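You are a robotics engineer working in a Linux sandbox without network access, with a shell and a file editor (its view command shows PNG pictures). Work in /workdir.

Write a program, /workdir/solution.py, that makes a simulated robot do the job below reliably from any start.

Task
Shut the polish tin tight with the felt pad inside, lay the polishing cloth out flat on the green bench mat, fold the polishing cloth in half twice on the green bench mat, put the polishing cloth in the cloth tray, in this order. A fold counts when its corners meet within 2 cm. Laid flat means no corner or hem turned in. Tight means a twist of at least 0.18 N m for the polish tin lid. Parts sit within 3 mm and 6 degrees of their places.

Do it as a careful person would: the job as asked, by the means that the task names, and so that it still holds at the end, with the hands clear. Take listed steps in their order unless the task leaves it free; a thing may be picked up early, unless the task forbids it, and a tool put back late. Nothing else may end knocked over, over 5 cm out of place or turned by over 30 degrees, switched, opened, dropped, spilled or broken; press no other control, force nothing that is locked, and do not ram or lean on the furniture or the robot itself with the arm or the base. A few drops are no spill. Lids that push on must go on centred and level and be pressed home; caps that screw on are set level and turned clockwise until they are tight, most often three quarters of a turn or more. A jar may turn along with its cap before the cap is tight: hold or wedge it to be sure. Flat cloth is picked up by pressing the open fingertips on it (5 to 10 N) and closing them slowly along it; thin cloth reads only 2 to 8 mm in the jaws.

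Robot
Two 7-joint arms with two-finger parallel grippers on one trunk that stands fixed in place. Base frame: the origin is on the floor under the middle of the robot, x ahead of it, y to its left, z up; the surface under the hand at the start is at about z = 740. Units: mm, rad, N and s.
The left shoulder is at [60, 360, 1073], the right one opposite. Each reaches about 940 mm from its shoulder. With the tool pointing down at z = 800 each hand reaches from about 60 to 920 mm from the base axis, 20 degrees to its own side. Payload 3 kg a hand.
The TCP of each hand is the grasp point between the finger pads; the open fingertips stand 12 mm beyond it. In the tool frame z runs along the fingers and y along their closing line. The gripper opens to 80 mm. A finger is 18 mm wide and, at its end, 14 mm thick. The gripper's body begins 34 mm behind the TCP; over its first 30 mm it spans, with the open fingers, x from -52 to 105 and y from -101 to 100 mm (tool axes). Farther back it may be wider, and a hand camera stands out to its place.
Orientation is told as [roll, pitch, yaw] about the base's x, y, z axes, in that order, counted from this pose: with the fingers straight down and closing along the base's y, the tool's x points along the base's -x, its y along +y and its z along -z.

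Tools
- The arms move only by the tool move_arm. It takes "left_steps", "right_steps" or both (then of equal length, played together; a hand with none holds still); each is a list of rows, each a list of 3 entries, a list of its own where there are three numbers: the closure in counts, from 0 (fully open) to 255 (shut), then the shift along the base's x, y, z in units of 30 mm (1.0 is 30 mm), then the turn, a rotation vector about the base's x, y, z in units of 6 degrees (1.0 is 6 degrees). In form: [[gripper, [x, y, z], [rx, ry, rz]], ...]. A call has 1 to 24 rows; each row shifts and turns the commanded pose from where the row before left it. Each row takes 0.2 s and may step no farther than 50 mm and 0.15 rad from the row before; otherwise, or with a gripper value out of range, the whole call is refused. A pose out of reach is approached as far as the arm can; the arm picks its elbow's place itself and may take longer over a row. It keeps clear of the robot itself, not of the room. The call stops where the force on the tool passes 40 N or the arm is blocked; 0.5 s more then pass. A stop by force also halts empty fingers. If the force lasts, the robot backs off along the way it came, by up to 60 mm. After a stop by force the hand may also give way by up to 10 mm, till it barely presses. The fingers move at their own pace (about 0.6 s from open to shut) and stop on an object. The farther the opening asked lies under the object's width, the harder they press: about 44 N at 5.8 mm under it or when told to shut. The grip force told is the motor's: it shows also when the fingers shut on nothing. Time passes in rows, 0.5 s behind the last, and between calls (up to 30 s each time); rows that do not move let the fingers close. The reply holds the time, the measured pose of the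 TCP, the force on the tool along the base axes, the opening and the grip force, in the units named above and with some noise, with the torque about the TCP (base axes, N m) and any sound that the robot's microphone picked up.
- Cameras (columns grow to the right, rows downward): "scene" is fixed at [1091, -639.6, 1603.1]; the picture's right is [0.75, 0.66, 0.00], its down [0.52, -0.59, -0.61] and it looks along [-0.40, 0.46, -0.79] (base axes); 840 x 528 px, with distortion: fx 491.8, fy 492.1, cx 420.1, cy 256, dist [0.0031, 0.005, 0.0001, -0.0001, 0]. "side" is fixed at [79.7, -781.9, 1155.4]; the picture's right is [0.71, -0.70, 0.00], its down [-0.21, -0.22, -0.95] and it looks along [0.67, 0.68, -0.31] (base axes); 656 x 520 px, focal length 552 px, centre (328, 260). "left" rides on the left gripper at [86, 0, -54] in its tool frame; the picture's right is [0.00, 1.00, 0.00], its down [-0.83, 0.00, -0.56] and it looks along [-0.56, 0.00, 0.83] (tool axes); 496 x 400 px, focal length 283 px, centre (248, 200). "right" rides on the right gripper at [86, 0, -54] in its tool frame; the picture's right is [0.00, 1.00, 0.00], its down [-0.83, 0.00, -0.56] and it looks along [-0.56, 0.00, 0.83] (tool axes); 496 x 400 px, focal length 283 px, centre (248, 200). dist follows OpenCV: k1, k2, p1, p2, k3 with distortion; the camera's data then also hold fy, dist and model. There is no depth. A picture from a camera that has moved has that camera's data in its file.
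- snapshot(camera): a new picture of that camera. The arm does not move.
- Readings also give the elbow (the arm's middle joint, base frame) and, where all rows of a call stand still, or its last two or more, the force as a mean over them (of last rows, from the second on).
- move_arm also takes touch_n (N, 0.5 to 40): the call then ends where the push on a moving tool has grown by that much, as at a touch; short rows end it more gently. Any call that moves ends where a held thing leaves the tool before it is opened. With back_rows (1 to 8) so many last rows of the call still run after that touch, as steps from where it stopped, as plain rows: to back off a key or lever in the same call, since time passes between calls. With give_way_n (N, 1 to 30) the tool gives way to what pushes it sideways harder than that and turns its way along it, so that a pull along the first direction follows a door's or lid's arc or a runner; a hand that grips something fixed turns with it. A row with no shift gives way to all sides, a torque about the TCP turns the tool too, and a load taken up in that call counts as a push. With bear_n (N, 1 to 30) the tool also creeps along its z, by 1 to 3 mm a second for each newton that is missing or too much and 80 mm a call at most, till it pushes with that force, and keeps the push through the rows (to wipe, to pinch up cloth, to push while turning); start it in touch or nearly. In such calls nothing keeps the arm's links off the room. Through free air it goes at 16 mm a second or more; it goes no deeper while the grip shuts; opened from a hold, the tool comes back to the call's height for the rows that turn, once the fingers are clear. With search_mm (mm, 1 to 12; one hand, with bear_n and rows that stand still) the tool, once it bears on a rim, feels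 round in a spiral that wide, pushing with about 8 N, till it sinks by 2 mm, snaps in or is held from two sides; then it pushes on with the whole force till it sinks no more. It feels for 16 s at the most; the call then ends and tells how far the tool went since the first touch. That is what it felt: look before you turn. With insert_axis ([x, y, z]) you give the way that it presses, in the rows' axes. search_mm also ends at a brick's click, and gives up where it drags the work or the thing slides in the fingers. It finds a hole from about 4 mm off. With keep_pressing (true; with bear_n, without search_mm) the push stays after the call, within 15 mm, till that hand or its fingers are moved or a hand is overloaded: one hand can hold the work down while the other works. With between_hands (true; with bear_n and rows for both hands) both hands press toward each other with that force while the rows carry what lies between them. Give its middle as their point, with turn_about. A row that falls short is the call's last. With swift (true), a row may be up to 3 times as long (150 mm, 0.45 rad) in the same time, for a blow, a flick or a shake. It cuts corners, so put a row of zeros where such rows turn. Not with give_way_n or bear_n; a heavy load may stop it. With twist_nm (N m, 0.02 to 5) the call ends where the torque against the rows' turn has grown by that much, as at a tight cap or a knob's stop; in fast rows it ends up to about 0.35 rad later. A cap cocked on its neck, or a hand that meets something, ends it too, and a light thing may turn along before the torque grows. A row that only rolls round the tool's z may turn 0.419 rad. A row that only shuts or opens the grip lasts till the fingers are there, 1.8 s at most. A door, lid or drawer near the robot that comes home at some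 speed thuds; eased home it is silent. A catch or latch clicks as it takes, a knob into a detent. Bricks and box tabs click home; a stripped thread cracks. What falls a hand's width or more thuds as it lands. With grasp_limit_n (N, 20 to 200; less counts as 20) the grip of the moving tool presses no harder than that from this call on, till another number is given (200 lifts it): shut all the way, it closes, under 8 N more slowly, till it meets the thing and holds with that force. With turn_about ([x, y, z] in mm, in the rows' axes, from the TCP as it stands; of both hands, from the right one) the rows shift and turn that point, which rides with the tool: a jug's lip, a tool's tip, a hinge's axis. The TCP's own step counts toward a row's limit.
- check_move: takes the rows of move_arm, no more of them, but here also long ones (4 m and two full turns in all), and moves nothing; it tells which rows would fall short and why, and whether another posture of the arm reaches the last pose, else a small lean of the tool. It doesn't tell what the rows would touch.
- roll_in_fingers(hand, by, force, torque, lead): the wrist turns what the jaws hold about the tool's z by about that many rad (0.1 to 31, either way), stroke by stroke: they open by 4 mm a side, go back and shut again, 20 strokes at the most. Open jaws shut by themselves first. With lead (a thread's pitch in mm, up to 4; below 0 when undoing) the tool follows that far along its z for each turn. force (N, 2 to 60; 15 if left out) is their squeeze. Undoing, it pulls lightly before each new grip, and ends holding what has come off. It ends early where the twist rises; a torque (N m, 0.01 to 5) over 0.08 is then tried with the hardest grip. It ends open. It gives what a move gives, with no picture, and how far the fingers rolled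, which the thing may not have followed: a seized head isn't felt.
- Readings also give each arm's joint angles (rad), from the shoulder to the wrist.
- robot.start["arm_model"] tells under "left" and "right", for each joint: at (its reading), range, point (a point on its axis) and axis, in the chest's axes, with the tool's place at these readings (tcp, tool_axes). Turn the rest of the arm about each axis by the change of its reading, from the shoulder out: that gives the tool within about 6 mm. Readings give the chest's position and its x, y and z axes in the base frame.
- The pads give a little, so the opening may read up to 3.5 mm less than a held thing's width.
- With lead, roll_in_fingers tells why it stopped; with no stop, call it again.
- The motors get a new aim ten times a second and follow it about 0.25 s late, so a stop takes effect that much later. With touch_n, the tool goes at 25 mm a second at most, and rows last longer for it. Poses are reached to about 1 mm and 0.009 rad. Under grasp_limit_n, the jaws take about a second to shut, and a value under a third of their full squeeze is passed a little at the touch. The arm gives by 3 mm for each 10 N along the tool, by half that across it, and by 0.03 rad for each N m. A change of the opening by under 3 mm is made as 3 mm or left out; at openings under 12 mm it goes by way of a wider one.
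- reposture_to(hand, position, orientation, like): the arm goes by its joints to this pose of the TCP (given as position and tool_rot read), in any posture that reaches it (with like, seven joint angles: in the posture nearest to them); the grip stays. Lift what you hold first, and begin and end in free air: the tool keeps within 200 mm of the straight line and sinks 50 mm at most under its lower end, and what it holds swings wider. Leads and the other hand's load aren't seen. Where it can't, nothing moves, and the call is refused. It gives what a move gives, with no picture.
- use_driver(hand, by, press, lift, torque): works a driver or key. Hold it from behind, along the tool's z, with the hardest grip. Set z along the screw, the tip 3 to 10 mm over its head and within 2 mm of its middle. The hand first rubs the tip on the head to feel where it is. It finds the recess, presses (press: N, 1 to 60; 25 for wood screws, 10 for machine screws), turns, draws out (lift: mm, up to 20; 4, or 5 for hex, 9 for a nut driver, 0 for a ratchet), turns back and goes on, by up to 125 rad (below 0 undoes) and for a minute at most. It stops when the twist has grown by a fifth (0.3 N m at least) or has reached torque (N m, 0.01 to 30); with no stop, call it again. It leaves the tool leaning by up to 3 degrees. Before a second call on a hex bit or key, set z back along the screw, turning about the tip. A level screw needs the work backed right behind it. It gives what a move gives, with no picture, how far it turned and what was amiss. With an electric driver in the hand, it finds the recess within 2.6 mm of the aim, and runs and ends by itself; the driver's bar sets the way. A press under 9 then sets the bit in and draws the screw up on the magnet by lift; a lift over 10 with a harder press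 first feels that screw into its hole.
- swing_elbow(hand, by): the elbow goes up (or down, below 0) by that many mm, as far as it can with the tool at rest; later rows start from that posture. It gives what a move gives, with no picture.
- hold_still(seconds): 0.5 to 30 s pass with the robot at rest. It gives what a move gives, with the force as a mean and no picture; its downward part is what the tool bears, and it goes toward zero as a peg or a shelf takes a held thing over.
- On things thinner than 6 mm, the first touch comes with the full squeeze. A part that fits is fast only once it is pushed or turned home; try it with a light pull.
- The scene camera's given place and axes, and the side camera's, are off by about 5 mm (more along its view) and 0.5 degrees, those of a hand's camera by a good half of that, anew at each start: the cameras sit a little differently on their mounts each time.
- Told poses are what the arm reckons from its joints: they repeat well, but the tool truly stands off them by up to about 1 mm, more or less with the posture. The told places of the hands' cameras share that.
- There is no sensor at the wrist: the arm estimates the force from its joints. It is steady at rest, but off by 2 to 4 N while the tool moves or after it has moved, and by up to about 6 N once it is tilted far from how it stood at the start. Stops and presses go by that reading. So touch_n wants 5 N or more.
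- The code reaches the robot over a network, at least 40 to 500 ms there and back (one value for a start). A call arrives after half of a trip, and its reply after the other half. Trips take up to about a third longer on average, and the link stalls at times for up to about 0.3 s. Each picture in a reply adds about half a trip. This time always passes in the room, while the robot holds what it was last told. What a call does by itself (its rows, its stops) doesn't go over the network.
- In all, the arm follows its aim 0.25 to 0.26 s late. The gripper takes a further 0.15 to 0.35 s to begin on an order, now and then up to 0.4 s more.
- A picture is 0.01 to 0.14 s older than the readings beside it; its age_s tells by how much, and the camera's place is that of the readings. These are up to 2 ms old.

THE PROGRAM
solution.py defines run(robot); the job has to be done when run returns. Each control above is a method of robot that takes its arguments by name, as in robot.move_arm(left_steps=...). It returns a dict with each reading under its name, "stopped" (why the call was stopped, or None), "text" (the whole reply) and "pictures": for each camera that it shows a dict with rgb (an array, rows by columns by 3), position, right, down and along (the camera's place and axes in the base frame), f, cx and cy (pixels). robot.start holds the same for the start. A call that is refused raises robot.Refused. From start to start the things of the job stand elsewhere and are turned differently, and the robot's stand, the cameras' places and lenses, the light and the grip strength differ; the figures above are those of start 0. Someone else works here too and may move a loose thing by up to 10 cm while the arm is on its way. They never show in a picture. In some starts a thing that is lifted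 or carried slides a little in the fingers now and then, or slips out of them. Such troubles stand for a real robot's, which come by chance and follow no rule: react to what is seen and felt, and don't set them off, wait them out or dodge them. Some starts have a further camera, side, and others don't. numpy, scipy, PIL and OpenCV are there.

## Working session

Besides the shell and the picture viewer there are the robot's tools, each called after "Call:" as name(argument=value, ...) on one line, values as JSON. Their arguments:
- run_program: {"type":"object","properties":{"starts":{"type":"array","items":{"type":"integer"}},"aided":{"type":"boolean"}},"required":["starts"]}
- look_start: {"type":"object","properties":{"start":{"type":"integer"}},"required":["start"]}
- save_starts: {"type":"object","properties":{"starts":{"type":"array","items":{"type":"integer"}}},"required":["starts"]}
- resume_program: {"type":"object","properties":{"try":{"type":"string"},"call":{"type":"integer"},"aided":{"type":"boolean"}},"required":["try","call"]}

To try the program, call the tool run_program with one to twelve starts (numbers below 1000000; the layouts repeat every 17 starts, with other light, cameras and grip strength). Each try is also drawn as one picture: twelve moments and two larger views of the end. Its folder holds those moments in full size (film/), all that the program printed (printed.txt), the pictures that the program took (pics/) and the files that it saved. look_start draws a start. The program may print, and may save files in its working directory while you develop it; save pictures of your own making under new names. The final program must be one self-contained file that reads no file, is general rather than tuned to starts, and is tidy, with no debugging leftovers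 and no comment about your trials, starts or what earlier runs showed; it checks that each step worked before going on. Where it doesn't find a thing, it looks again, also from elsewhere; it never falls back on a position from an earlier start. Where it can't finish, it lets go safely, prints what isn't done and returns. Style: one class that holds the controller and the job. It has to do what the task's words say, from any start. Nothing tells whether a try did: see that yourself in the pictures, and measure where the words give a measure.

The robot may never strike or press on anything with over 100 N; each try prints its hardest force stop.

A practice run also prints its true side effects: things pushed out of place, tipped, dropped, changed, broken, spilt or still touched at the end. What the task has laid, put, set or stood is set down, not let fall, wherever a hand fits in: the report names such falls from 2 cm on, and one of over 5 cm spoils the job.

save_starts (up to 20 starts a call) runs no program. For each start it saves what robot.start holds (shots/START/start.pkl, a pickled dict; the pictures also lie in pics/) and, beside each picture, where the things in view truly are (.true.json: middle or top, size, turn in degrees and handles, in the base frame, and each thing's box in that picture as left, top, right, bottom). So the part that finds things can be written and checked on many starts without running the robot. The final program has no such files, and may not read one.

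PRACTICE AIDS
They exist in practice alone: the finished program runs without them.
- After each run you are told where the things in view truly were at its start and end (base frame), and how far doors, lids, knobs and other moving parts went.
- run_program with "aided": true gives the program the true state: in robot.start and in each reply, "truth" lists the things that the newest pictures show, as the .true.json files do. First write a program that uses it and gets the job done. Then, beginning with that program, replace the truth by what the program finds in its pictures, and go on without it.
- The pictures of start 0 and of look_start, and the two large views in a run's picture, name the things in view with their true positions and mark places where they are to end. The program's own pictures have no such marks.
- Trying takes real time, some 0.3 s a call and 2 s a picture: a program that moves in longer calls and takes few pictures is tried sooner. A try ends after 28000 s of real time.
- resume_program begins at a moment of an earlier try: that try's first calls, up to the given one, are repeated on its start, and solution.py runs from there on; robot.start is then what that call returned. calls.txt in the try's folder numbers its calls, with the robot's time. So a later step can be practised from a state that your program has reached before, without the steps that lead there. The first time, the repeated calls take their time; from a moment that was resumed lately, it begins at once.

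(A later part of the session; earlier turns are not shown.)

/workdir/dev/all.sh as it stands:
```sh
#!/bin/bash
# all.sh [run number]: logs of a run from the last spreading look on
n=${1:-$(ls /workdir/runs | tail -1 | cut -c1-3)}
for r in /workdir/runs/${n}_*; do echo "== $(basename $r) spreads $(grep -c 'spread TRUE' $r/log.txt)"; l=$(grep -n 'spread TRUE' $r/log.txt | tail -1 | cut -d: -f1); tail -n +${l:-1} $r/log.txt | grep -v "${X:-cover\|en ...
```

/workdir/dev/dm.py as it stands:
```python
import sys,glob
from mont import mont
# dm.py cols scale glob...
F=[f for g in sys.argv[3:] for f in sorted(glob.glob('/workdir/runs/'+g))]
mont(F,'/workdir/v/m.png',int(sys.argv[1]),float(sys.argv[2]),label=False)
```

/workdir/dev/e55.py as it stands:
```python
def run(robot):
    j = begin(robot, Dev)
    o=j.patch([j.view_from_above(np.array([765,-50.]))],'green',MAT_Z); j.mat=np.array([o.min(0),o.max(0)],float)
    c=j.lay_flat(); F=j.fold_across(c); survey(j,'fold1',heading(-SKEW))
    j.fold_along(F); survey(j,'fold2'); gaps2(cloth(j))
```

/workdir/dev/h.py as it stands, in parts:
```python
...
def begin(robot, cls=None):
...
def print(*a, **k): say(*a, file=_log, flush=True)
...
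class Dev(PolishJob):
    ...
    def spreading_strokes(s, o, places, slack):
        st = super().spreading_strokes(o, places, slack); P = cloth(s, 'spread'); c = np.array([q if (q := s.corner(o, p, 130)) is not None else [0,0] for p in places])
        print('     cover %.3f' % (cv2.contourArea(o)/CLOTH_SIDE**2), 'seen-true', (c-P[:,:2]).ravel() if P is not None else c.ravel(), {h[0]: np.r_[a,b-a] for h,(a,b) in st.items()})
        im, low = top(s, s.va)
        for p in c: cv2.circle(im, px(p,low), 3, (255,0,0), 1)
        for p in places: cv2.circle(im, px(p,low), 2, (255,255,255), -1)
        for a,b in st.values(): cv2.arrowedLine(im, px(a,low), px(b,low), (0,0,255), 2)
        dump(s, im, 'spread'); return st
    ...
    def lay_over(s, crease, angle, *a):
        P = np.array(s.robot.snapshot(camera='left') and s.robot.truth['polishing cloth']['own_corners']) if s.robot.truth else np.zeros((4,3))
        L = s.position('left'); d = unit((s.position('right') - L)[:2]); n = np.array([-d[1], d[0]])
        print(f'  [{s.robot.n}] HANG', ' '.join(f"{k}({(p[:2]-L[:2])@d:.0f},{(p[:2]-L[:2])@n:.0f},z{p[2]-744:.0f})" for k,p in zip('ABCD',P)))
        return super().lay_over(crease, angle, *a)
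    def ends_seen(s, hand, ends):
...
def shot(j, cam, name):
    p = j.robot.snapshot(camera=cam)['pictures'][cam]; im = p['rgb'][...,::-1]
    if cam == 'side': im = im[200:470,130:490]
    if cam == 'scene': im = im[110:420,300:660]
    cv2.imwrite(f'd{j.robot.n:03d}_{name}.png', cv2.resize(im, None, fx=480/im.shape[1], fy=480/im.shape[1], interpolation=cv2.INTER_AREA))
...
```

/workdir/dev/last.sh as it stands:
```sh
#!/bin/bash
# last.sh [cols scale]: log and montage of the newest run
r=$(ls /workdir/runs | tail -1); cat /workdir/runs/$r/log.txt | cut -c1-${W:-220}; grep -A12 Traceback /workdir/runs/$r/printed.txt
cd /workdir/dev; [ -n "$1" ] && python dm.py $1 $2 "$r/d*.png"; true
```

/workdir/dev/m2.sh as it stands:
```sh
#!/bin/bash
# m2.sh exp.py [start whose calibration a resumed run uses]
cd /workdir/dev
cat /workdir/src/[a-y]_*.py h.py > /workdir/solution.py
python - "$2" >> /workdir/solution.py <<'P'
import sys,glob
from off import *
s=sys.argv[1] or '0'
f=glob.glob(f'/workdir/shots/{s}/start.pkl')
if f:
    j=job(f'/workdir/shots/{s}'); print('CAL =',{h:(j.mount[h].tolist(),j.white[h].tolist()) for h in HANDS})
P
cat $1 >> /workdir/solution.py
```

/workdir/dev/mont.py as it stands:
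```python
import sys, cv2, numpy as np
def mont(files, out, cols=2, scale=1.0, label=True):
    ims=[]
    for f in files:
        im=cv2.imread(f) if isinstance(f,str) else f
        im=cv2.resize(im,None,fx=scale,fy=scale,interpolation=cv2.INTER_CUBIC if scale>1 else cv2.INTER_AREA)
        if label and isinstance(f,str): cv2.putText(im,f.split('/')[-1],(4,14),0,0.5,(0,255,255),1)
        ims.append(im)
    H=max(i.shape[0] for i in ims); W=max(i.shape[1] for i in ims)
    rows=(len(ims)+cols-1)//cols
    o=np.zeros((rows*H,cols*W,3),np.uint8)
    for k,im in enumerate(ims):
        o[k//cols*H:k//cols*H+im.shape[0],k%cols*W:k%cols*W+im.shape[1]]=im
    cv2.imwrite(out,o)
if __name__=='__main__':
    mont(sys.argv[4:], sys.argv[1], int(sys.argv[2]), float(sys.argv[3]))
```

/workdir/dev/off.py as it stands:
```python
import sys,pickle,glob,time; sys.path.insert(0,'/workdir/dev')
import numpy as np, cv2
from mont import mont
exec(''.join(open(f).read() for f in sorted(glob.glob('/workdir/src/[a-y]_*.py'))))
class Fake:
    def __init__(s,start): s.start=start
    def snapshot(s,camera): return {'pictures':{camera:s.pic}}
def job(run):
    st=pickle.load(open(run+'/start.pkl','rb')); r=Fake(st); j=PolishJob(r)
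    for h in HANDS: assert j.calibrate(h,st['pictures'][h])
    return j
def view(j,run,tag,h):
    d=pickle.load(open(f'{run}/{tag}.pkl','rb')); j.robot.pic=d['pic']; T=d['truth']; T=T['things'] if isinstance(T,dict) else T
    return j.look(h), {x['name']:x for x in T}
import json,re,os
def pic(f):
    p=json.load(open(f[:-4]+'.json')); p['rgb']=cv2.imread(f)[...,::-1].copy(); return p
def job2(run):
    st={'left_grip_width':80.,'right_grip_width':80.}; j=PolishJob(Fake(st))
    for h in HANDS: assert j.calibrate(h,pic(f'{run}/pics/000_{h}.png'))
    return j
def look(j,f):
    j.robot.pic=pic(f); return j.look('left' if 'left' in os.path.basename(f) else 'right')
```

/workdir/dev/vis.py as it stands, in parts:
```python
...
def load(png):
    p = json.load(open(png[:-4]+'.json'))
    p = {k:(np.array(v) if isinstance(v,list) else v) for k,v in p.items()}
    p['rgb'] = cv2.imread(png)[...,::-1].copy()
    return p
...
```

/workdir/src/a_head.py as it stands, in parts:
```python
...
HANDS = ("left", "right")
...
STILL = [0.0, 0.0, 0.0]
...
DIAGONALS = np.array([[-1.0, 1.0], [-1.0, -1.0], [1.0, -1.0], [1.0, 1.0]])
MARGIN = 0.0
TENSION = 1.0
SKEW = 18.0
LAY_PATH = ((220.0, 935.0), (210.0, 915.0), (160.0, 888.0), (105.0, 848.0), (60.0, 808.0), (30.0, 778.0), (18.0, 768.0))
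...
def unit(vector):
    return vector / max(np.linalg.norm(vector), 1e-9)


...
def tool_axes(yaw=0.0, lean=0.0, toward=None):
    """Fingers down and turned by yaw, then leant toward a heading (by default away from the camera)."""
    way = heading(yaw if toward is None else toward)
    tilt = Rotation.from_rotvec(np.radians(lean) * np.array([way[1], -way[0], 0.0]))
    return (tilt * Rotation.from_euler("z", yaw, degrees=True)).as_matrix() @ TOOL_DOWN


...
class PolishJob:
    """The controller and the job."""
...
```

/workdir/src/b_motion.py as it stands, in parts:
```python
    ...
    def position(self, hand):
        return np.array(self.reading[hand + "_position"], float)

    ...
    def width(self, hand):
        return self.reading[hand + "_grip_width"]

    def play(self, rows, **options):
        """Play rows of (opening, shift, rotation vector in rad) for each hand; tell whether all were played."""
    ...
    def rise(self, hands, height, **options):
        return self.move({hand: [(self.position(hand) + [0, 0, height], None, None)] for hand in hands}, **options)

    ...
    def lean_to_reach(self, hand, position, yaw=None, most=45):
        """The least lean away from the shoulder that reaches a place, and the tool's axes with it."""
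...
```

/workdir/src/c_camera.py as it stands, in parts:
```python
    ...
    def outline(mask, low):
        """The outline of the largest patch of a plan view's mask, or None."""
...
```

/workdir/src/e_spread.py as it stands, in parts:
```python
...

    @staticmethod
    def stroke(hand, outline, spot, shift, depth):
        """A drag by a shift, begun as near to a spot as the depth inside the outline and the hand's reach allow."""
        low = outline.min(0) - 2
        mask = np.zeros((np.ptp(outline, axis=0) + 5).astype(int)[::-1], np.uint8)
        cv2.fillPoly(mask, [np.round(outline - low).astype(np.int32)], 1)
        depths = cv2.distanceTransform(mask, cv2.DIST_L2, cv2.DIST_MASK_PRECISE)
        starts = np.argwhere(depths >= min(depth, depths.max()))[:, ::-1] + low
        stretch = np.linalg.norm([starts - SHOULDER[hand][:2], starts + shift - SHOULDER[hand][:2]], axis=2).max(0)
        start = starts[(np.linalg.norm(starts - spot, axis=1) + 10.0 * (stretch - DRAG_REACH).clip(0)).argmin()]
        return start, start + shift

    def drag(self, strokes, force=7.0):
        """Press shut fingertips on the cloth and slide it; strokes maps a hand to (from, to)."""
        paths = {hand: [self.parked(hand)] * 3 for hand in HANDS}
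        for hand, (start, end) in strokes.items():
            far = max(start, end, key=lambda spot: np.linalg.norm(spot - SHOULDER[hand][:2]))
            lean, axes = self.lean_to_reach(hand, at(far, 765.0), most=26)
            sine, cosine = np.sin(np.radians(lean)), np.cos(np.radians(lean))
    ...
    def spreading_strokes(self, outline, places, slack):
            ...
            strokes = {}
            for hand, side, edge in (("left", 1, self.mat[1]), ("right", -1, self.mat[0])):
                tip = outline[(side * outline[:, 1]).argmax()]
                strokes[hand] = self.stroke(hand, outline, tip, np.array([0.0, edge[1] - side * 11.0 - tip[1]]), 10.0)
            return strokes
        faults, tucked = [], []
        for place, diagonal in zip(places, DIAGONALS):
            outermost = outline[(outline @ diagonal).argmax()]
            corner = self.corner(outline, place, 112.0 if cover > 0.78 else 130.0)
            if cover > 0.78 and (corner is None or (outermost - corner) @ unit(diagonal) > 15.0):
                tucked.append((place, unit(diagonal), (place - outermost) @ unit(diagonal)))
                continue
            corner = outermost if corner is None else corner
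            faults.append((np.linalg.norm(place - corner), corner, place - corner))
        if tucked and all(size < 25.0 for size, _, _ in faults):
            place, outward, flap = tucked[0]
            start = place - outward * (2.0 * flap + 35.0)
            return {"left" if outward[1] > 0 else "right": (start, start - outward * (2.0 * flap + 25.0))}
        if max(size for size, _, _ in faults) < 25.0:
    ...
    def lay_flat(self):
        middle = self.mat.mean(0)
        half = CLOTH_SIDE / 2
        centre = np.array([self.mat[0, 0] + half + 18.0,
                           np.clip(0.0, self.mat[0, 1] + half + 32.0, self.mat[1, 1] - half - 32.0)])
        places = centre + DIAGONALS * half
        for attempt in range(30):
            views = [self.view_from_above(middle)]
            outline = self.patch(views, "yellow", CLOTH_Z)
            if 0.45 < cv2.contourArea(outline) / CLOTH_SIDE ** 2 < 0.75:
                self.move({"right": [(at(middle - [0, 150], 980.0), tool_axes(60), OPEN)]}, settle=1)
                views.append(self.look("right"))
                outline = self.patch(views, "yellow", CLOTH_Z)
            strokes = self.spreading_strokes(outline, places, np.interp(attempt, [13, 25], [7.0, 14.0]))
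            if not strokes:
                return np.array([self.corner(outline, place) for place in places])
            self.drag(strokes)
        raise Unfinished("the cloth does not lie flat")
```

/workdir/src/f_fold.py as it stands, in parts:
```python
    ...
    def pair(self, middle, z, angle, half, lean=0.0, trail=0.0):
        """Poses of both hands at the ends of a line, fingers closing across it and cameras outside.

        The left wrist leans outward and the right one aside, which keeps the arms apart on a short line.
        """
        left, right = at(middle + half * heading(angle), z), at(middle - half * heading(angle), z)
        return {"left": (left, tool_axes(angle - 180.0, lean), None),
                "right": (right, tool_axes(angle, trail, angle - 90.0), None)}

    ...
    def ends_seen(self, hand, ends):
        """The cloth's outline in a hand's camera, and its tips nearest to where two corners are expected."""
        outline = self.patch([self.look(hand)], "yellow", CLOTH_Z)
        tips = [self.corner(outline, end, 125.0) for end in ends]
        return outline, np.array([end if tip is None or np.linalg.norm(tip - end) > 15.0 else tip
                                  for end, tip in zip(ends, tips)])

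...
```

```bash
cd /workdir/dev; python - <<'E'
p='/workdir/src/e_spread.py'; s=open(p).read()
a=s.index("    @staticmethod\n    def corner("); b=s.index("    @staticmethod\n    def hem_dent")
s=s[:a]+'''    @staticmethod
    def corner(outline, place):
        """The sharp tip of an outline that is nearest to a place and on that side of the cloth, or None."""
        winding, angles = np.sign(cv2.contourArea(outline, True)), []
        for span in (16, 9):
            back, ahead = np.roll(outline, span, axis=0) - outline, np.roll(outline, -span, axis=0) - outline
            angles.append(np.degrees(np.arctan2(winding * (ahead[:, 0] * back[:, 1] - ahead[:, 1] * back[:, 0]),
                                                (ahead * back).sum(1))) % 360.0)
        angles = np.mean(angles, axis=0)
        spokes = outline - outline.mean(0)
        facing = spokes @ unit(place - outline.mean(0)) > 0.75 * np.linalg.norm(spokes, axis=1)
        tips = np.flatnonzero(facing & (angles < 128.0) & (angles <= minimum_filter1d(angles, 19, mode="wrap")))
        if not len(tips):
            return None
        best = tips[np.linalg.norm(outline[tips] - place, axis=1).argmin()]
        return (outline[best] - unit(back[best] + ahead[best])).astype(float)

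'''+s[b:]
s=s.replace('''            corner = self.corner(outline, place, 112.0 if cover > 0.78 else 130.0)
            if cover > 0.78 and (corner is None or (outermost - corner) @ unit(diagonal) > 15.0):
''','''            corner = self.corner(outline, place)
            if cover > 0.78 and (corner is None or np.linalg.norm(outermost - corner) > 70.0):
''')
s=s.replace("places = centre + DIAGONALS * half","places = centre + DIAGONALS * half + np.outer(DIAGONALS[:, 0], [0.0, SHEAR])")
s=s.replace("self.mat[0, 1] + half + 32.0, self.mat[1, 1] - half - 32.0","self.mat[0, 1] + half + 35.0, self.mat[1, 1] - half - 35.0")
open(p,'w').write(s)
p='/workdir/src/f_fold.py'; s=open(p).read()
s=s.replace("self.corner(outline, end, 125.0)","self.corner(outline, end)")
s=s.replace('''        return {"left": (left, tool_axes(angle - 180.0, lean), None),
''','''        axes = tool_axes(angle - 180.0, lean) if lean else self.lean_to_reach("left", left, angle - 180.0)[1]
        return {"left": (left, axes, None),
''')
open(p,'w').write(s)
p='/workdir/src/a_head.py'; s=open(p).read()
s=s.replace("MARGIN = 0.0\n","MARGIN = 0.0\nSHEAR = 5.0\n"); open(p,'w').write(s)
p='h.py'; s=open(p).read()
s=s.replace("s.corner(o, p, 130)","s.corner(o, p)")
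s=s.replace("        return super().lay_over(crease, angle, *a)","        assert super().lay_over(crease, angle, *a)")
open(p,'w').write(s)
E
cat > ds3.py <<'E'
from off import *
D=pickle.load(open('ds.pkl','rb')); places=np.array([742,-29.])+DIAGONALS*169
for lo,hi in ((0.45,0.78),(0.78,2)):
  E=[[] for i in range(4)]
  for f,o,P in D:
    cover=cv2.contourArea(o)/338**2
    if not lo<cover<hi: continue
    for i,dg in enumerate(DIAGONALS):
        c=PolishJob.corner(o,places[i]); out=o[(o@dg).argmax()]
        if lo>0.5 and (c is None or np.linalg.norm(out-c)>70): print('tucked',f[14:],i)
        else: E[i].append((out if c is None else c)-P[i,:2])
  for e in E: e=np.array(e); print(len(e),np.median(e,0).round(1),np.percentile(np.linalg.norm(e,axis=1),[50,80,90,97,100]).round(1))
E
python ds3.py; ./m2.sh e55.py 3
```

```text
70 [0.2 0.6] [1.9 3.3 3.4 3.5 4.5]
70 [0.7 0.1] [ 1.9  3.1 36.9 40.  42.7]
70 [-0.9 -3. ] [ 4.5  6.3  6.7  7.8 55.2]
70 [1.3 0.9] [ 2.4  4.1  4.6  5.5 23.3]
tucked 056_start2/pics/047_right.png 2
149 [0.2 0.8] [2.4 3.  3.4 4.1 4.5]
149 [0.5 0.2] [ 1.4  2.2  3.   3.6 42. ]
148 [0.5 1.1] [ 2.7  3.9  4.6  5.2 43.5]
149 [0.5 0.8] [ 2.3  3.7  4.6  7.1 22.9]
```

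Call:
run_program(starts=[0,1,2,4,5,6], aided=true)

```text
start 0: the program ran to its end; ended at 249 s after 130 calls; force stops 1, the hardest at 40 N; side effects: none; picture: runs/069_start0/film.png
truly, at the start (base frame, mm): polish tin middle [675.0, 250.0, 760.0], turned -78.0 degrees; felt pad middle [795.0, 379.0, 746.0], turned -65.0 degrees; polish tin lid middle [816.0, 239.0, 746.0], turned -101.0 degrees; polishing cloth middle [765.0, -29.0, 759.0], its own corners [[660.0, 30.0, 745.0], [696.0, -147.0, 745.0], [853.0, -97.0, 745.0], [822.0, 87.0, 745.0]], 33% lying open; green bench mat top [765.0, -50.0, 744.0], turned -90.0 degrees; cloth tray top [765.0, -415.0, 744.0], turned -90.0 degrees; cloth tray middle [765.0, -415.0, 755.0], turned -90.0 degrees
truly, at the end (base frame, mm): polish tin middle [675.0, 250.0, 760.0], turned -78.0 degrees; felt pad middle [795.0, 379.0, 746.0], turned -65.0 degrees; polish tin lid middle [816.0, 239.0, 746.0], turned -101.0 degrees; polishing cloth middle [699.0, -130.0, 749.0], its own corners [[620.0, -34.0, 745.0], [635.0, -51.0, 745.0], [641.0, -46.0, 746.0], [627.0, -34.0, 745.0]], 27% lying open; green bench mat top [765.0, -50.0, 744.0], turned -90.0 degrees; cloth tray top [765.0, -415.0, 744.0], turned -90.0 degrees

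start 1: the program ran to its end; ended at 259 s after 130 calls; force stops 0; side effects: none; picture: runs/069_start1/film.png
truly, at the start (base frame, mm): polish tin middle [687.0, 235.0, 760.0], turned -112.0 degrees; felt pad middle [807.0, 321.0, 746.0], turned -122.0 degrees; polish tin lid middle [805.0, 237.0, 746.0], turned -76.0 degrees; polishing cloth middle [765.0, -29.0, 759.0], its own corners [[660.0, 30.0, 745.0], [696.0, -147.0, 745.0], [853.0, -96.0, 745.0], [822.0, 88.0, 745.0]], 33% lying open; green bench mat top [765.0, -50.0, 744.0], turned -90.0 degrees; cloth tray top [765.0, -415.0, 744.0], turned -90.0 degrees
truly, at the end (base frame, mm): polish tin middle [687.0, 235.0, 760.0], turned -112.0 degrees; felt pad middle [807.0, 321.0, 746.0], turned -122.0 degrees; polish tin lid middle [805.0, 237.0, 746.0], turned -76.0 degrees; polishing cloth middle [696.0, -122.0, 750.0], its own corners [[619.0, -30.0, 750.0], [625.0, -46.0, 745.0], [626.0, -38.0, 746.0], [625.0, -33.0, 748.0]], 26% lying open; green bench mat top [765.0, -50.0, 744.0], turned -90.0 degrees; cloth tray top [765.0, -415.0, 744.0], turned -90.0 degrees

start 2: the program ran to its end; ended at 237 s after 125 calls; force stops 0; side effects: none; picture: runs/069_start2/film.png
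truly, at the start (base frame, mm): polish tin middle [633.0, 241.0, 760.0], turned -107.0 degrees; felt pad middle [719.0, 248.0, 746.0], turned -114.0 degrees; polish tin lid middle [827.0, 230.0, 746.0], turned -102.0 degrees; polishing cloth middle [765.0, -29.0, 759.0], its own corners [[660.0, 30.0, 745.0], [696.0, -147.0, 745.0], [853.0, -96.0, 745.0], [822.0, 88.0, 745.0]], 33% lying open; green bench mat top [765.0, -50.0, 744.0], turned -90.0 degrees; cloth tray top [765.0, -415.0, 744.0], turned -90.0 degrees; cloth tray middle [765.0, -415.0, 755.0], turned -90.0 degrees
truly, at the end (base frame, mm): polish tin middle [633.0, 241.0, 760.0], turned -107.0 degrees; felt pad middle [719.0, 248.0, 746.0], turned -114.0 degrees; polish tin lid middle [827.0, 230.0, 746.0], turned -102.0 degrees; polishing cloth middle [701.0, -124.0, 750.0], its own corners [[646.0, -11.0, 746.0], [644.0, -43.0, 745.0], [636.0, -42.0, 746.0], [635.0, -29.0, 746.0]], 27% lying open; green bench mat top [765.0, -50.0, 744.0], turned -90.0 degrees; cloth tray top [765.0, -415.0, 744.0], turned -90.0 degrees

start 4: the program ran to its end; ended at 261 s after 130 calls; force stops 1, the hardest at 40 N; side effects: none; picture: runs/069_start4/film.png
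truly, at the start (base frame, mm): polish tin middle [658.0, 248.0, 760.0], turned -102.0 degrees; felt pad middle [732.0, 352.0, 746.0], turned -63.0 degrees; polish tin lid middle [756.0, 230.0, 746.0], turned -118.0 degrees; polishing cloth middle [765.0, -29.0, 759.0], its own corners [[660.0, 30.0, 745.0], [696.0, -147.0, 745.0], [853.0, -96.0, 745.0], [822.0, 88.0, 745.0]], 33% lying open; green bench mat top [765.0, -50.0, 744.0], turned -90.0 degrees; cloth tray top [765.0, -415.0, 744.0], turned -90.0 degrees; cloth tray middle [765.0, -415.0, 755.0], turned -90.0 degrees
truly, at the end (base frame, mm): polish tin middle [658.0, 248.0, 760.0], turned -102.0 degrees; felt pad middle [732.0, 352.0, 746.0], turned -63.0 degrees; polish tin lid middle [756.0, 230.0, 746.0], turned -118.0 degrees; polishing cloth middle [697.0, -124.0, 749.0], its own corners [[618.0, -34.0, 748.0], [627.0, -49.0, 745.0], [629.0, -39.0, 746.0], [622.0, -33.0, 747.0]], 27% lying open; green bench mat top [765.0, -50.0, 744.0], turned -90.0 degrees; cloth tray top [765.0, -415.0, 744.0], turned -90.0 degrees

start 5: the program crashed; ended at 359 s after 148 calls; force stops 0; side effects: none; picture: runs/069_start5/film.png
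truly, at the start (base frame, mm): polish tin middle [634.0, 258.0, 760.0], turned -80.0 degrees; felt pad middle [857.0, 350.0, 746.0], turned -60.0 degrees; polish tin lid middle [848.0, 232.0, 746.0], turned -92.0 degrees; polishing cloth middle [765.0, -29.0, 759.0], its own corners [[660.0, 30.0, 745.0], [696.0, -147.0, 745.0], [853.0, -96.0, 745.0], [822.0, 88.0, 745.0]], 33% lying open; green bench mat top [765.0, -50.0, 744.0], turned -90.0 degrees; cloth tray top [765.0, -415.0, 744.0], turned -90.0 degrees; cloth tray middle [765.0, -415.0, 755.0], turned -90.0 degrees
truly, at the end (base frame, mm): polish tin middle [634.0, 258.0, 760.0], turned -80.0 degrees; felt pad middle [857.0, 350.0, 746.0], turned -60.0 degrees; polish tin lid middle [848.0, 232.0, 746.0], turned -92.0 degrees; polishing cloth middle [744.0, 28.0, 757.0], its own corners [[702.0, 150.0, 745.0], [660.0, -85.0, 746.0], [846.0, -41.0, 745.0], [718.0, 128.0, 751.0]], 32% lying open; green bench mat top [765.0, -50.0, 744.0], turned -90.0 degrees; cloth tray top [765.0, -415.0, 744.0], turned -90.0 degrees; cloth tray middle [765.0, -415.0, 755.0], turned -90.0 degrees
Traceback (most recent call last):
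  File "solution.py", line 568, in run
    j.fold_along(F); survey(j,'fold2'); gaps2(cloth(j))
    ~~~~~~~~~~~~^^^
  File "solution.py", line 476, in fold_along
    self.lay_over(spine, 172.0, heading(262.0), half + TENSION, 22.0, 18.0)
    ~~~~~~~~~~~~~^^^^^^^^^^^^^^^^^^^^^^^^^^^^^^^^^^^^^^^^^^^^^^^^^^^^^^^^^^
  File "solution.py", line 543, in lay_over
    assert super().lay_over(crease, angle, *a)
           ~~~~~~~~~~~~~~~~^^^^^^^^^^^^^^^^^^^
AssertionError

start 6: the program ran to its end; ended at 279 s after 135 calls; force stops 0; side effects: none; picture: runs/069_start6/film.png
truly, at the start (base frame, mm): polish tin middle [665.0, 236.0, 760.0], turned -109.0 degrees; felt pad middle [769.0, 316.0, 746.0], turned -82.0 degrees; polish tin lid middle [804.0, 225.0, 746.0], turned -89.0 degrees; polishing cloth middle [765.0, -29.0, 759.0], its own corners [[660.0, 30.0, 745.0], [696.0, -147.0, 745.0], [853.0, -96.0, 745.0], [822.0, 88.0, 745.0]], 33% lying open; green bench mat top [765.0, -50.0, 744.0], turned -90.0 degrees; cloth tray top [765.0, -415.0, 744.0], turned -90.0 degrees; cloth tray middle [765.0, -415.0, 755.0], turned -90.0 degrees
truly, at the end (base frame, mm): polish tin middle [665.0, 236.0, 760.0], turned -109.0 degrees; felt pad middle [769.0, 316.0, 746.0], turned -82.0 degrees; polish tin lid middle [804.0, 225.0, 746.0], turned -89.0 degrees; polishing cloth middle [698.0, -120.0, 750.0], its own corners [[623.0, -26.0, 750.0], [634.0, -41.0, 745.0], [633.0, -31.0, 746.0], [628.0, -29.0, 748.0]], 26% lying open; green bench mat top [765.0, -50.0, 744.0], turned -90.0 degrees; cloth tray top [765.0, -415.0, 744.0], turned -90.0 degrees
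```

```bash
cd /workdir/dev; X='cover\|ends \|]  TRUE\|fold2 TRUE' W=150 ./all.sh | sed -E "s/pinch \{'left': \(\(\[[^]]*\]\), \(\[[^]]*\]\), ([0-9.]+)\), 'right.*/pinch L \1/; s/tips \[[^]]*\]//" | head -70; python dm.py 4 0.75 '069_*/d*fold?.png'
```

```text
== 069_start0 spreads 18
  [95 t=178.4] spread TRUE (566,137,1) (576,-202,1) (911,-199,1) (902,140,1) open 1.0 top 750.0
  pinch L 3.1
  [103] HANG A(-23,-11,z35) B(315,-2,z31) C(323,-1,z35) D(-12,6,z32)
  [109 t=208.6] fold1 TRUE (717,147,3) (600,-173,2) (604,-184,1) (720,137,1) open 0.53 top 763.0
     top-bottom (inward, leftward): left [-5.9  8.6] right [-7.2  9.2] max all 350
   edges [ -9.4   9.8 -11.9  13. ] 0.09998317
   edges [ -9.6  11.5 -12.1  15.8] 0.09361835
  pinch L 3.1
  [124] HANG A(7,14,z30) B(10,-17,z31) C(17,-7,z28) D(11,5,z26)
     FOLD2 (along spine, outward): A(-12,6,z1) B(6,-9,z1) C(11,-3,z2) D(-5,7,z1) max 24.2
== 069_start1 spreads 18
  [95 t=192.2] spread TRUE (568,137,1) (574,-203,1) (909,-198,1) (906,136,1) open 1.0 top 761.0
  pinch L 2.7
  [103] HANG A(-23,-4,z34) B(317,-0,z31) C(321,2,z36) D(-12,13,z34)
  [109 t=218.3] fold1 TRUE (712,149,3) (599,-174,1) (605,-183,1) (712,137,1) open 0.53 top 761.0
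     top-bottom (inward, leftward): left [-3.7 11.4] right [-8.5  6.7] max all 349
   edges [ -9.5   8.8 -11.   13.2] 0.09999998
   edges [ -9.5  13.5 -10.7  17.2] 0.09999998
  pinch L 2.7
  [124] HANG A(-1,16,z27) B(3,-8,z29) C(-1,-6,z26) D(3,6,z27)
     FOLD2 (along spine, outward): A(-6,6,z6) B(3,-9,z1) C(2,-1,z2) D(1,4,z4) max 17.8
== 069_start2 spreads 18
  [95 t=172.7] spread TRUE (567,134,1) (577,-206,1) (911,-200,1) (905,135,1) open 1.0 top 758.0
  pinch L 7.6
  [103] HANG A(-22,-22,z31) B(318,-11,z31) C(332,-8,z33) D(-9,-15,z21)
  [109 t=202.1] fold1 TRUE (717,148,1) (600,-172,2) (601,-188,1) (711,134,1) open 0.53 top 760.0
     top-bottom (inward, leftward): left [ 1.4 15.2] right [-5.9 14.9] max all 355
   edges [-18.   16.8 -19.2  19.5] 0.09999998
  pinch L 2.8
  [119] HANG A(29,30,z20) B(19,-25,z28) C(10,-13,z31) D(13,15,z30)
     FOLD2 (along spine, outward): A(3,21,z2) B(5,-11,z1) C(-3,-11,z2) D(-6,1,z2) max 32.6
== 069_start4 spreads 19
  [100 t=192.5] spread TRUE (572,136,1) (576,-201,1) (909,-198,2) (910,141,1) open 1.0 top 749.0
  pinch L 2.7
  [108] HANG A(-21,-17,z34) B(317,-2,z30) C(320,0,z34) D(-12,10,z31)
  [114 t=225.0] fold1 TRUE (714,146,3) (600,-176,2) (604,-183,1) (714,138,1) open 0.53 top 761.0
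     top-bottom (inward, leftward): left [-2.5  7.6] right [-6.   5.4] max all 347
   edges [-10.4  11.  -12.4  14.2] 0.09999998
  pinch L 3.8
  [124] HANG A(10,11,z31) B(5,-10,z32) C(12,-8,z28) D(4,3,z26)
     FOLD2 (along spine, outward): A(-7,4,z4) B(4,-10,z1) C(5,0,z2) D(-3,5,z3) max 17.7
== 069_start5 spreads 20
  [109 t=265.3] spread TRUE (566,137,1) (575,-205,1) (912,-198,1) (907,136,1) open 1.0 top 760.0
  pinch L 2.6
  [116] stop=stopped in row 4 (right hand): the held thing left the tool; ('l', [735.4, 119.4, 823.0], [0.6, 0.2, 1.5], 2.6) ('r', [743.7, -191.0, 823
  [117] HANG A(-43,-131,z1) B(300,-147,z1) C(306,148,z1) D(-33,124,z1)
  [123 t=302.2] fold1 TRUE (729,181,1) (593,-100,6) (846,-40,1) (729,152,1) open 0.4 top 803.0
     top-bottom (inward, leftward): left [-9.  27.6] right [-222.1 -135.2] max all 312
   edges [ 7.6  0.  23.5  0. ] -0.007837112
   edges [16.9  0.  32.5  0. ] 0.0
   edges [26.7  0.  41.   0. ] 0.0
  [141] stop=None ('l', [709.1, 21.6, 826.7], [-1.8, 1.6, 1.3], 0.0) ('r', [788.3, -54.3, 843.2], [-1.0, 0.1, -0.1], 79.9) right hand OOR: row 18 (row
  [142] stop=None ('l', [708.3, 21.3, 814.4], [-1.6, -0.2, 0.7], 47.5) ('r', [788.1, -53.9, 843.2], [-0.5, 0.3, -0.6], 47.9) right hand OOR: row 1 (ro
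  [143] stop=None ('l', [708.4, 22.4, 798.1], [-1.6, 0.4, -2.4], 47.5) ('r', [791.2, -48.1, 830.2], [-1.7, 0.2, -0.2], 47.9) right hand OOR: row 1 (ro
  pinch L 0.0
  [145] stop=stopped in row 1 (left hand): the arm was blocked (hand on t ('l', [708.3, 21.9, 760.4], [-2.2, 1.0, 4.0], 0.0) ('r', [791.6, -48.4, 773.
  [146] HANG A(-87,94,z1) B(28,-115,z8) C(146,41,z1) D(-61,87,z7)
  [148] stop=None ('l', [644.4, -102.8, 843.3], [-0.7, 1.5, 0.3], 0.0) ('r', [753.0, -124.5, 837.8], [-1.1, -0.1, -0.3], 0.0) left hand OOR: row 11 (r
Traceback (most recent call last):
  File "solution.py", line 568, in run
    j.fold_along(F); survey(j,'fold2'); gaps2(cloth(j))
    ~~~~~~~~~~~~^^^
  File "solution.py", line 476, in fold_along
    self.lay_over(spine, 172.0, heading(262.0), half + TENSION, 22.0, 18.0)
    ~~~~~~~~~~~~~^^^^^^^^^^^^^^^^^^^^^^^^^^^^^^^^^^^^^^^^^^^^^^^^^^^^^^^^^^
```

View /workdir/v/m.png

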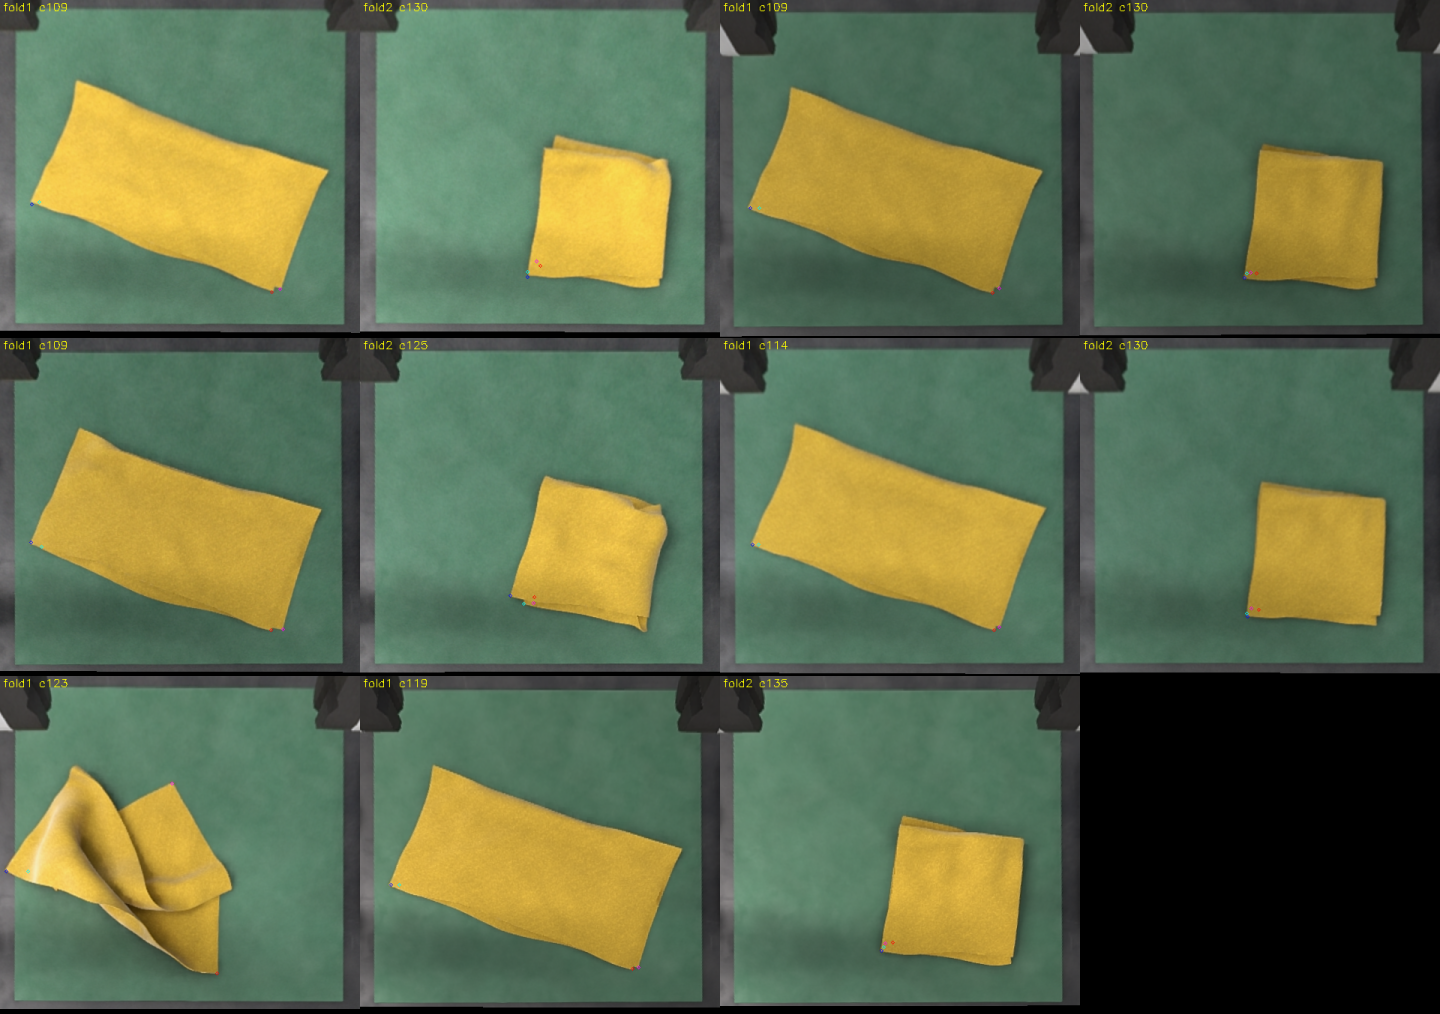

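```bash
cd /workdir/runs; grep -h "pinch\|stop=" 069_start5/log.txt | head -2 | sed 's/array//g' | cut -c1-420; for s in 0 1 2 4 6; do grep -h "pinch" 069_start$s/log.txt | sed -E "s/.*\), ([0-9.]+)\), 'right.*\), ([0-9.]+)\)\}/L \1 R \2/" | tr '\n' ' '; echo; done; tail -9 069_start6/log.txt | grep -v "pinch\|]  TRUE"| cut -c1-150; grep -l "left the tool" */printed.txt */log.txt 2>/dev/null; grep -h "left the tool" */printed.txt | cut -c1-150
```

```text
  pinch {'left': (([736.4, 117.4]), ([737.4, 115.7, 757.7]), 2.6), 'right': (([ 744.3, -190. ]), ([ 745. , -190. ,  758.5]), 7.6)}
  [116] stop=stopped in row 4 (right hand): the held thing left the tool; ('l', [735.4, 119.4, 823.0], [0.6, 0.2, 1.5], 2.6) ('r', [743.7, -191.0, 823.2], [-0.2, -1.0, -0.2], 0.0) 
L 3.1 R 2.4 L 3.1 R 7.6 
L 2.7 R 2.3 L 2.7 R 7.2 
L 7.6 R 2.4 L 2.8 R 7.8 
L 2.7 R 2.7 L 3.8 R 7.6 
L 2.7 R 3.0 L 3.8 R 8.4 
  [113] HANG A(-22,-7,z34) B(317,-2,z32) C(324,0,z35) D(-8,2,z32)
  [119 t=244.0] fold1 TRUE (711,148,3) (599,-174,3) (601,-182,1) (711,137,1) open 0.53 top 761.0
     top-bottom (inward, leftward): left [-3.4 10.5] right [-4.4  7. ] max all 348
  tips [ 710.  149.  603. -182.  868.   92.  758. -239.] edges [-7.9 12.  -9.7 14.8] 0.09999998
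  [129] HANG A(-4,26,z31) B(4,-5,z31) C(-1,-2,z27) D(-1,20,z29)
  [135 t=278.8] fold2 TRUE (623,-26,6) (634,-41,1) (633,-31,2) (628,-29,4) open 0.26 top 775.0
     FOLD2 (along spine, outward): A(-7,5,z6) B(6,-9,z1) C(3,1,z2) D(-2,3,z4) max 19.3
039_start0/printed.txt
040_start0/printed.txt
069_start5/log.txt
[19]  t=21.6 real=16 stop=stopped in row 5 (left hand): the held thing left the tool; the comman
[3]  t=20.9 real=3 stop=stopped in row 5 (left hand): the held thing left the tool; the comman
```

```bash
cd /workdir/dev; sed -n 112,118p ../runs/069_start5/calls.txt; cat > e56.py <<'E'
def run(robot):
    j = begin(robot, Dev)
    for h in HANDS: j.opening[h]=0.0
    w=lambda t: print(t,[(j.position(h),j.width(h),j.reading[h+'_finger_force'],j.reading[h+'_force']) for h in HANDS])
    w('start'); shot(j,'right','r')
    j.play({h:[(0,STILL,STILL)]*3 for h in HANDS}); w('wait')
    for dz in (3,3,10,25,25,50,60):
        j.rise(HANDS,dz,step=25); w(dz)
        if dz in (3,10,50): shot(j,'right','r')
E
./m2.sh e56.py 5
```

```text
112 272.5 s snapshot
113 275.1 s move_arm
114 276.5 s move_arm
115 283.7 s move_arm
116 285.4 s move_arm
117 285.9 s snapshot
118 289.6 s move_arm
```

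Call:
resume_program(try="069_start5", call=115, aided=true)

```text
start 5: the program ran to its end; ended at 300 s after 13 calls; force stops 0; side effects: polish cloth is still touched; picture: runs/070_start5/film.png
truly, at the start (base frame, mm): polish tin middle [634.0, 258.0, 760.0], turned -80.0 degrees; felt pad middle [857.0, 350.0, 746.0], turned -60.0 degrees; polish tin lid middle [848.0, 232.0, 746.0], turned -92.0 degrees; polishing cloth middle [765.0, -29.0, 759.0], its own corners [[660.0, 30.0, 745.0], [696.0, -147.0, 745.0], [853.0, -96.0, 745.0], [822.0, 88.0, 745.0]], 33% lying open; green bench mat top [765.0, -50.0, 744.0], turned -90.0 degrees; cloth tray top [765.0, -415.0, 744.0], turned -90.0 degrees; cloth tray middle [765.0, -415.0, 755.0], turned -90.0 degrees
truly, at the end (base frame, mm): polish tin middle [634.0, 258.0, 760.0], turned -80.0 degrees; felt pad middle [857.0, 350.0, 746.0], turned -60.0 degrees; polish tin lid middle [848.0, 232.0, 746.0], turned -92.0 degrees; polishing cloth middle [744.0, -32.0, 845.0], its own corners [[728.0, 143.0, 766.0], [733.0, -193.0, 764.0], [746.0, -200.0, 769.0], [741.0, 135.0, 767.0]], 9% lying open; green bench mat top [765.0, -50.0, 744.0], turned -90.0 degrees; cloth tray top [765.0, -415.0, 744.0], turned -90.0 degrees; cloth tray middle [765.0, -415.0, 755.0], turned -90.0 degrees
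```

```bash
cd /workdir/dev; ./last.sh 5 0.6 | sed 's/array//g'
```

```text
start [(([737.4, 115.6, 757.8]), 2.6, 27.8, [-1.7, -1.0, 8.9]), (([ 745.1, -189.9,  758.5]), 7.6, 3.9, [-0.7, 0.6, 7.9])]
wait [(([737.4, 115.6, 757.8]), 2.6, 27.9, [-1.8, -1.0, 8.7]), (([ 745.1, -189.9,  758.5]), 7.6, 3.6, [-0.5, 0.6, 7.6])]
3 [(([737.2, 115.7, 757.9]), 2.6, 27.6, [0.1, -2.1, 3.6]), (([ 745.2, -189.4,  758.6]), 2.6, 22.9, [1.0, 2.1, 3.0])]
3 [(([736.5, 116.1, 759.2]), 2.6, 28.4, [1.0, -2.9, 0.1]), (([ 744. , -189.7,  760.1]), 2.6, 22.3, [-0.2, 3.2, 0.4])]
10 [(([736.5, 116.7, 769.1]), 2.6, 28.3, [-1.3, -2.6, 0.0]), (([ 744.6, -189.8,  769.8]), 2.6, 22.4, [-0.1, 3.2, -0.3])]
25 [(([736.3, 116.8, 793.1]), 2.6, 27.6, [-3.3, -0.6, -0.2]), (([ 744.3, -189.8,  795. ]), 2.6, 22.6, [0.0, 3.2, -0.6])]
25 [(([736.3, 117.3, 819.3]), 2.6, 27.9, [-1.0, -2.4, 1.4]), (([ 745.2, -190.3,  820.2]), 2.6, 22.6, [0.1, 1.6, 0.0])]
50 [(([736.4, 117. , 869.2]), 2.6, 28.0, [-1.3, -1.6, 0.6]), (([ 744.3, -189.9,  869.5]), 2.6, 22.4, [-0.2, 2.2, 0.0])]
60 [(([737.1, 117.1, 928.6]), 2.6, 27.4, [-0.5, -1.3, 0.3]), (([ 744.5, -189.9,  929.9]), 2.6, 22.3, [-1.8, 2.1, -1.1])]
```

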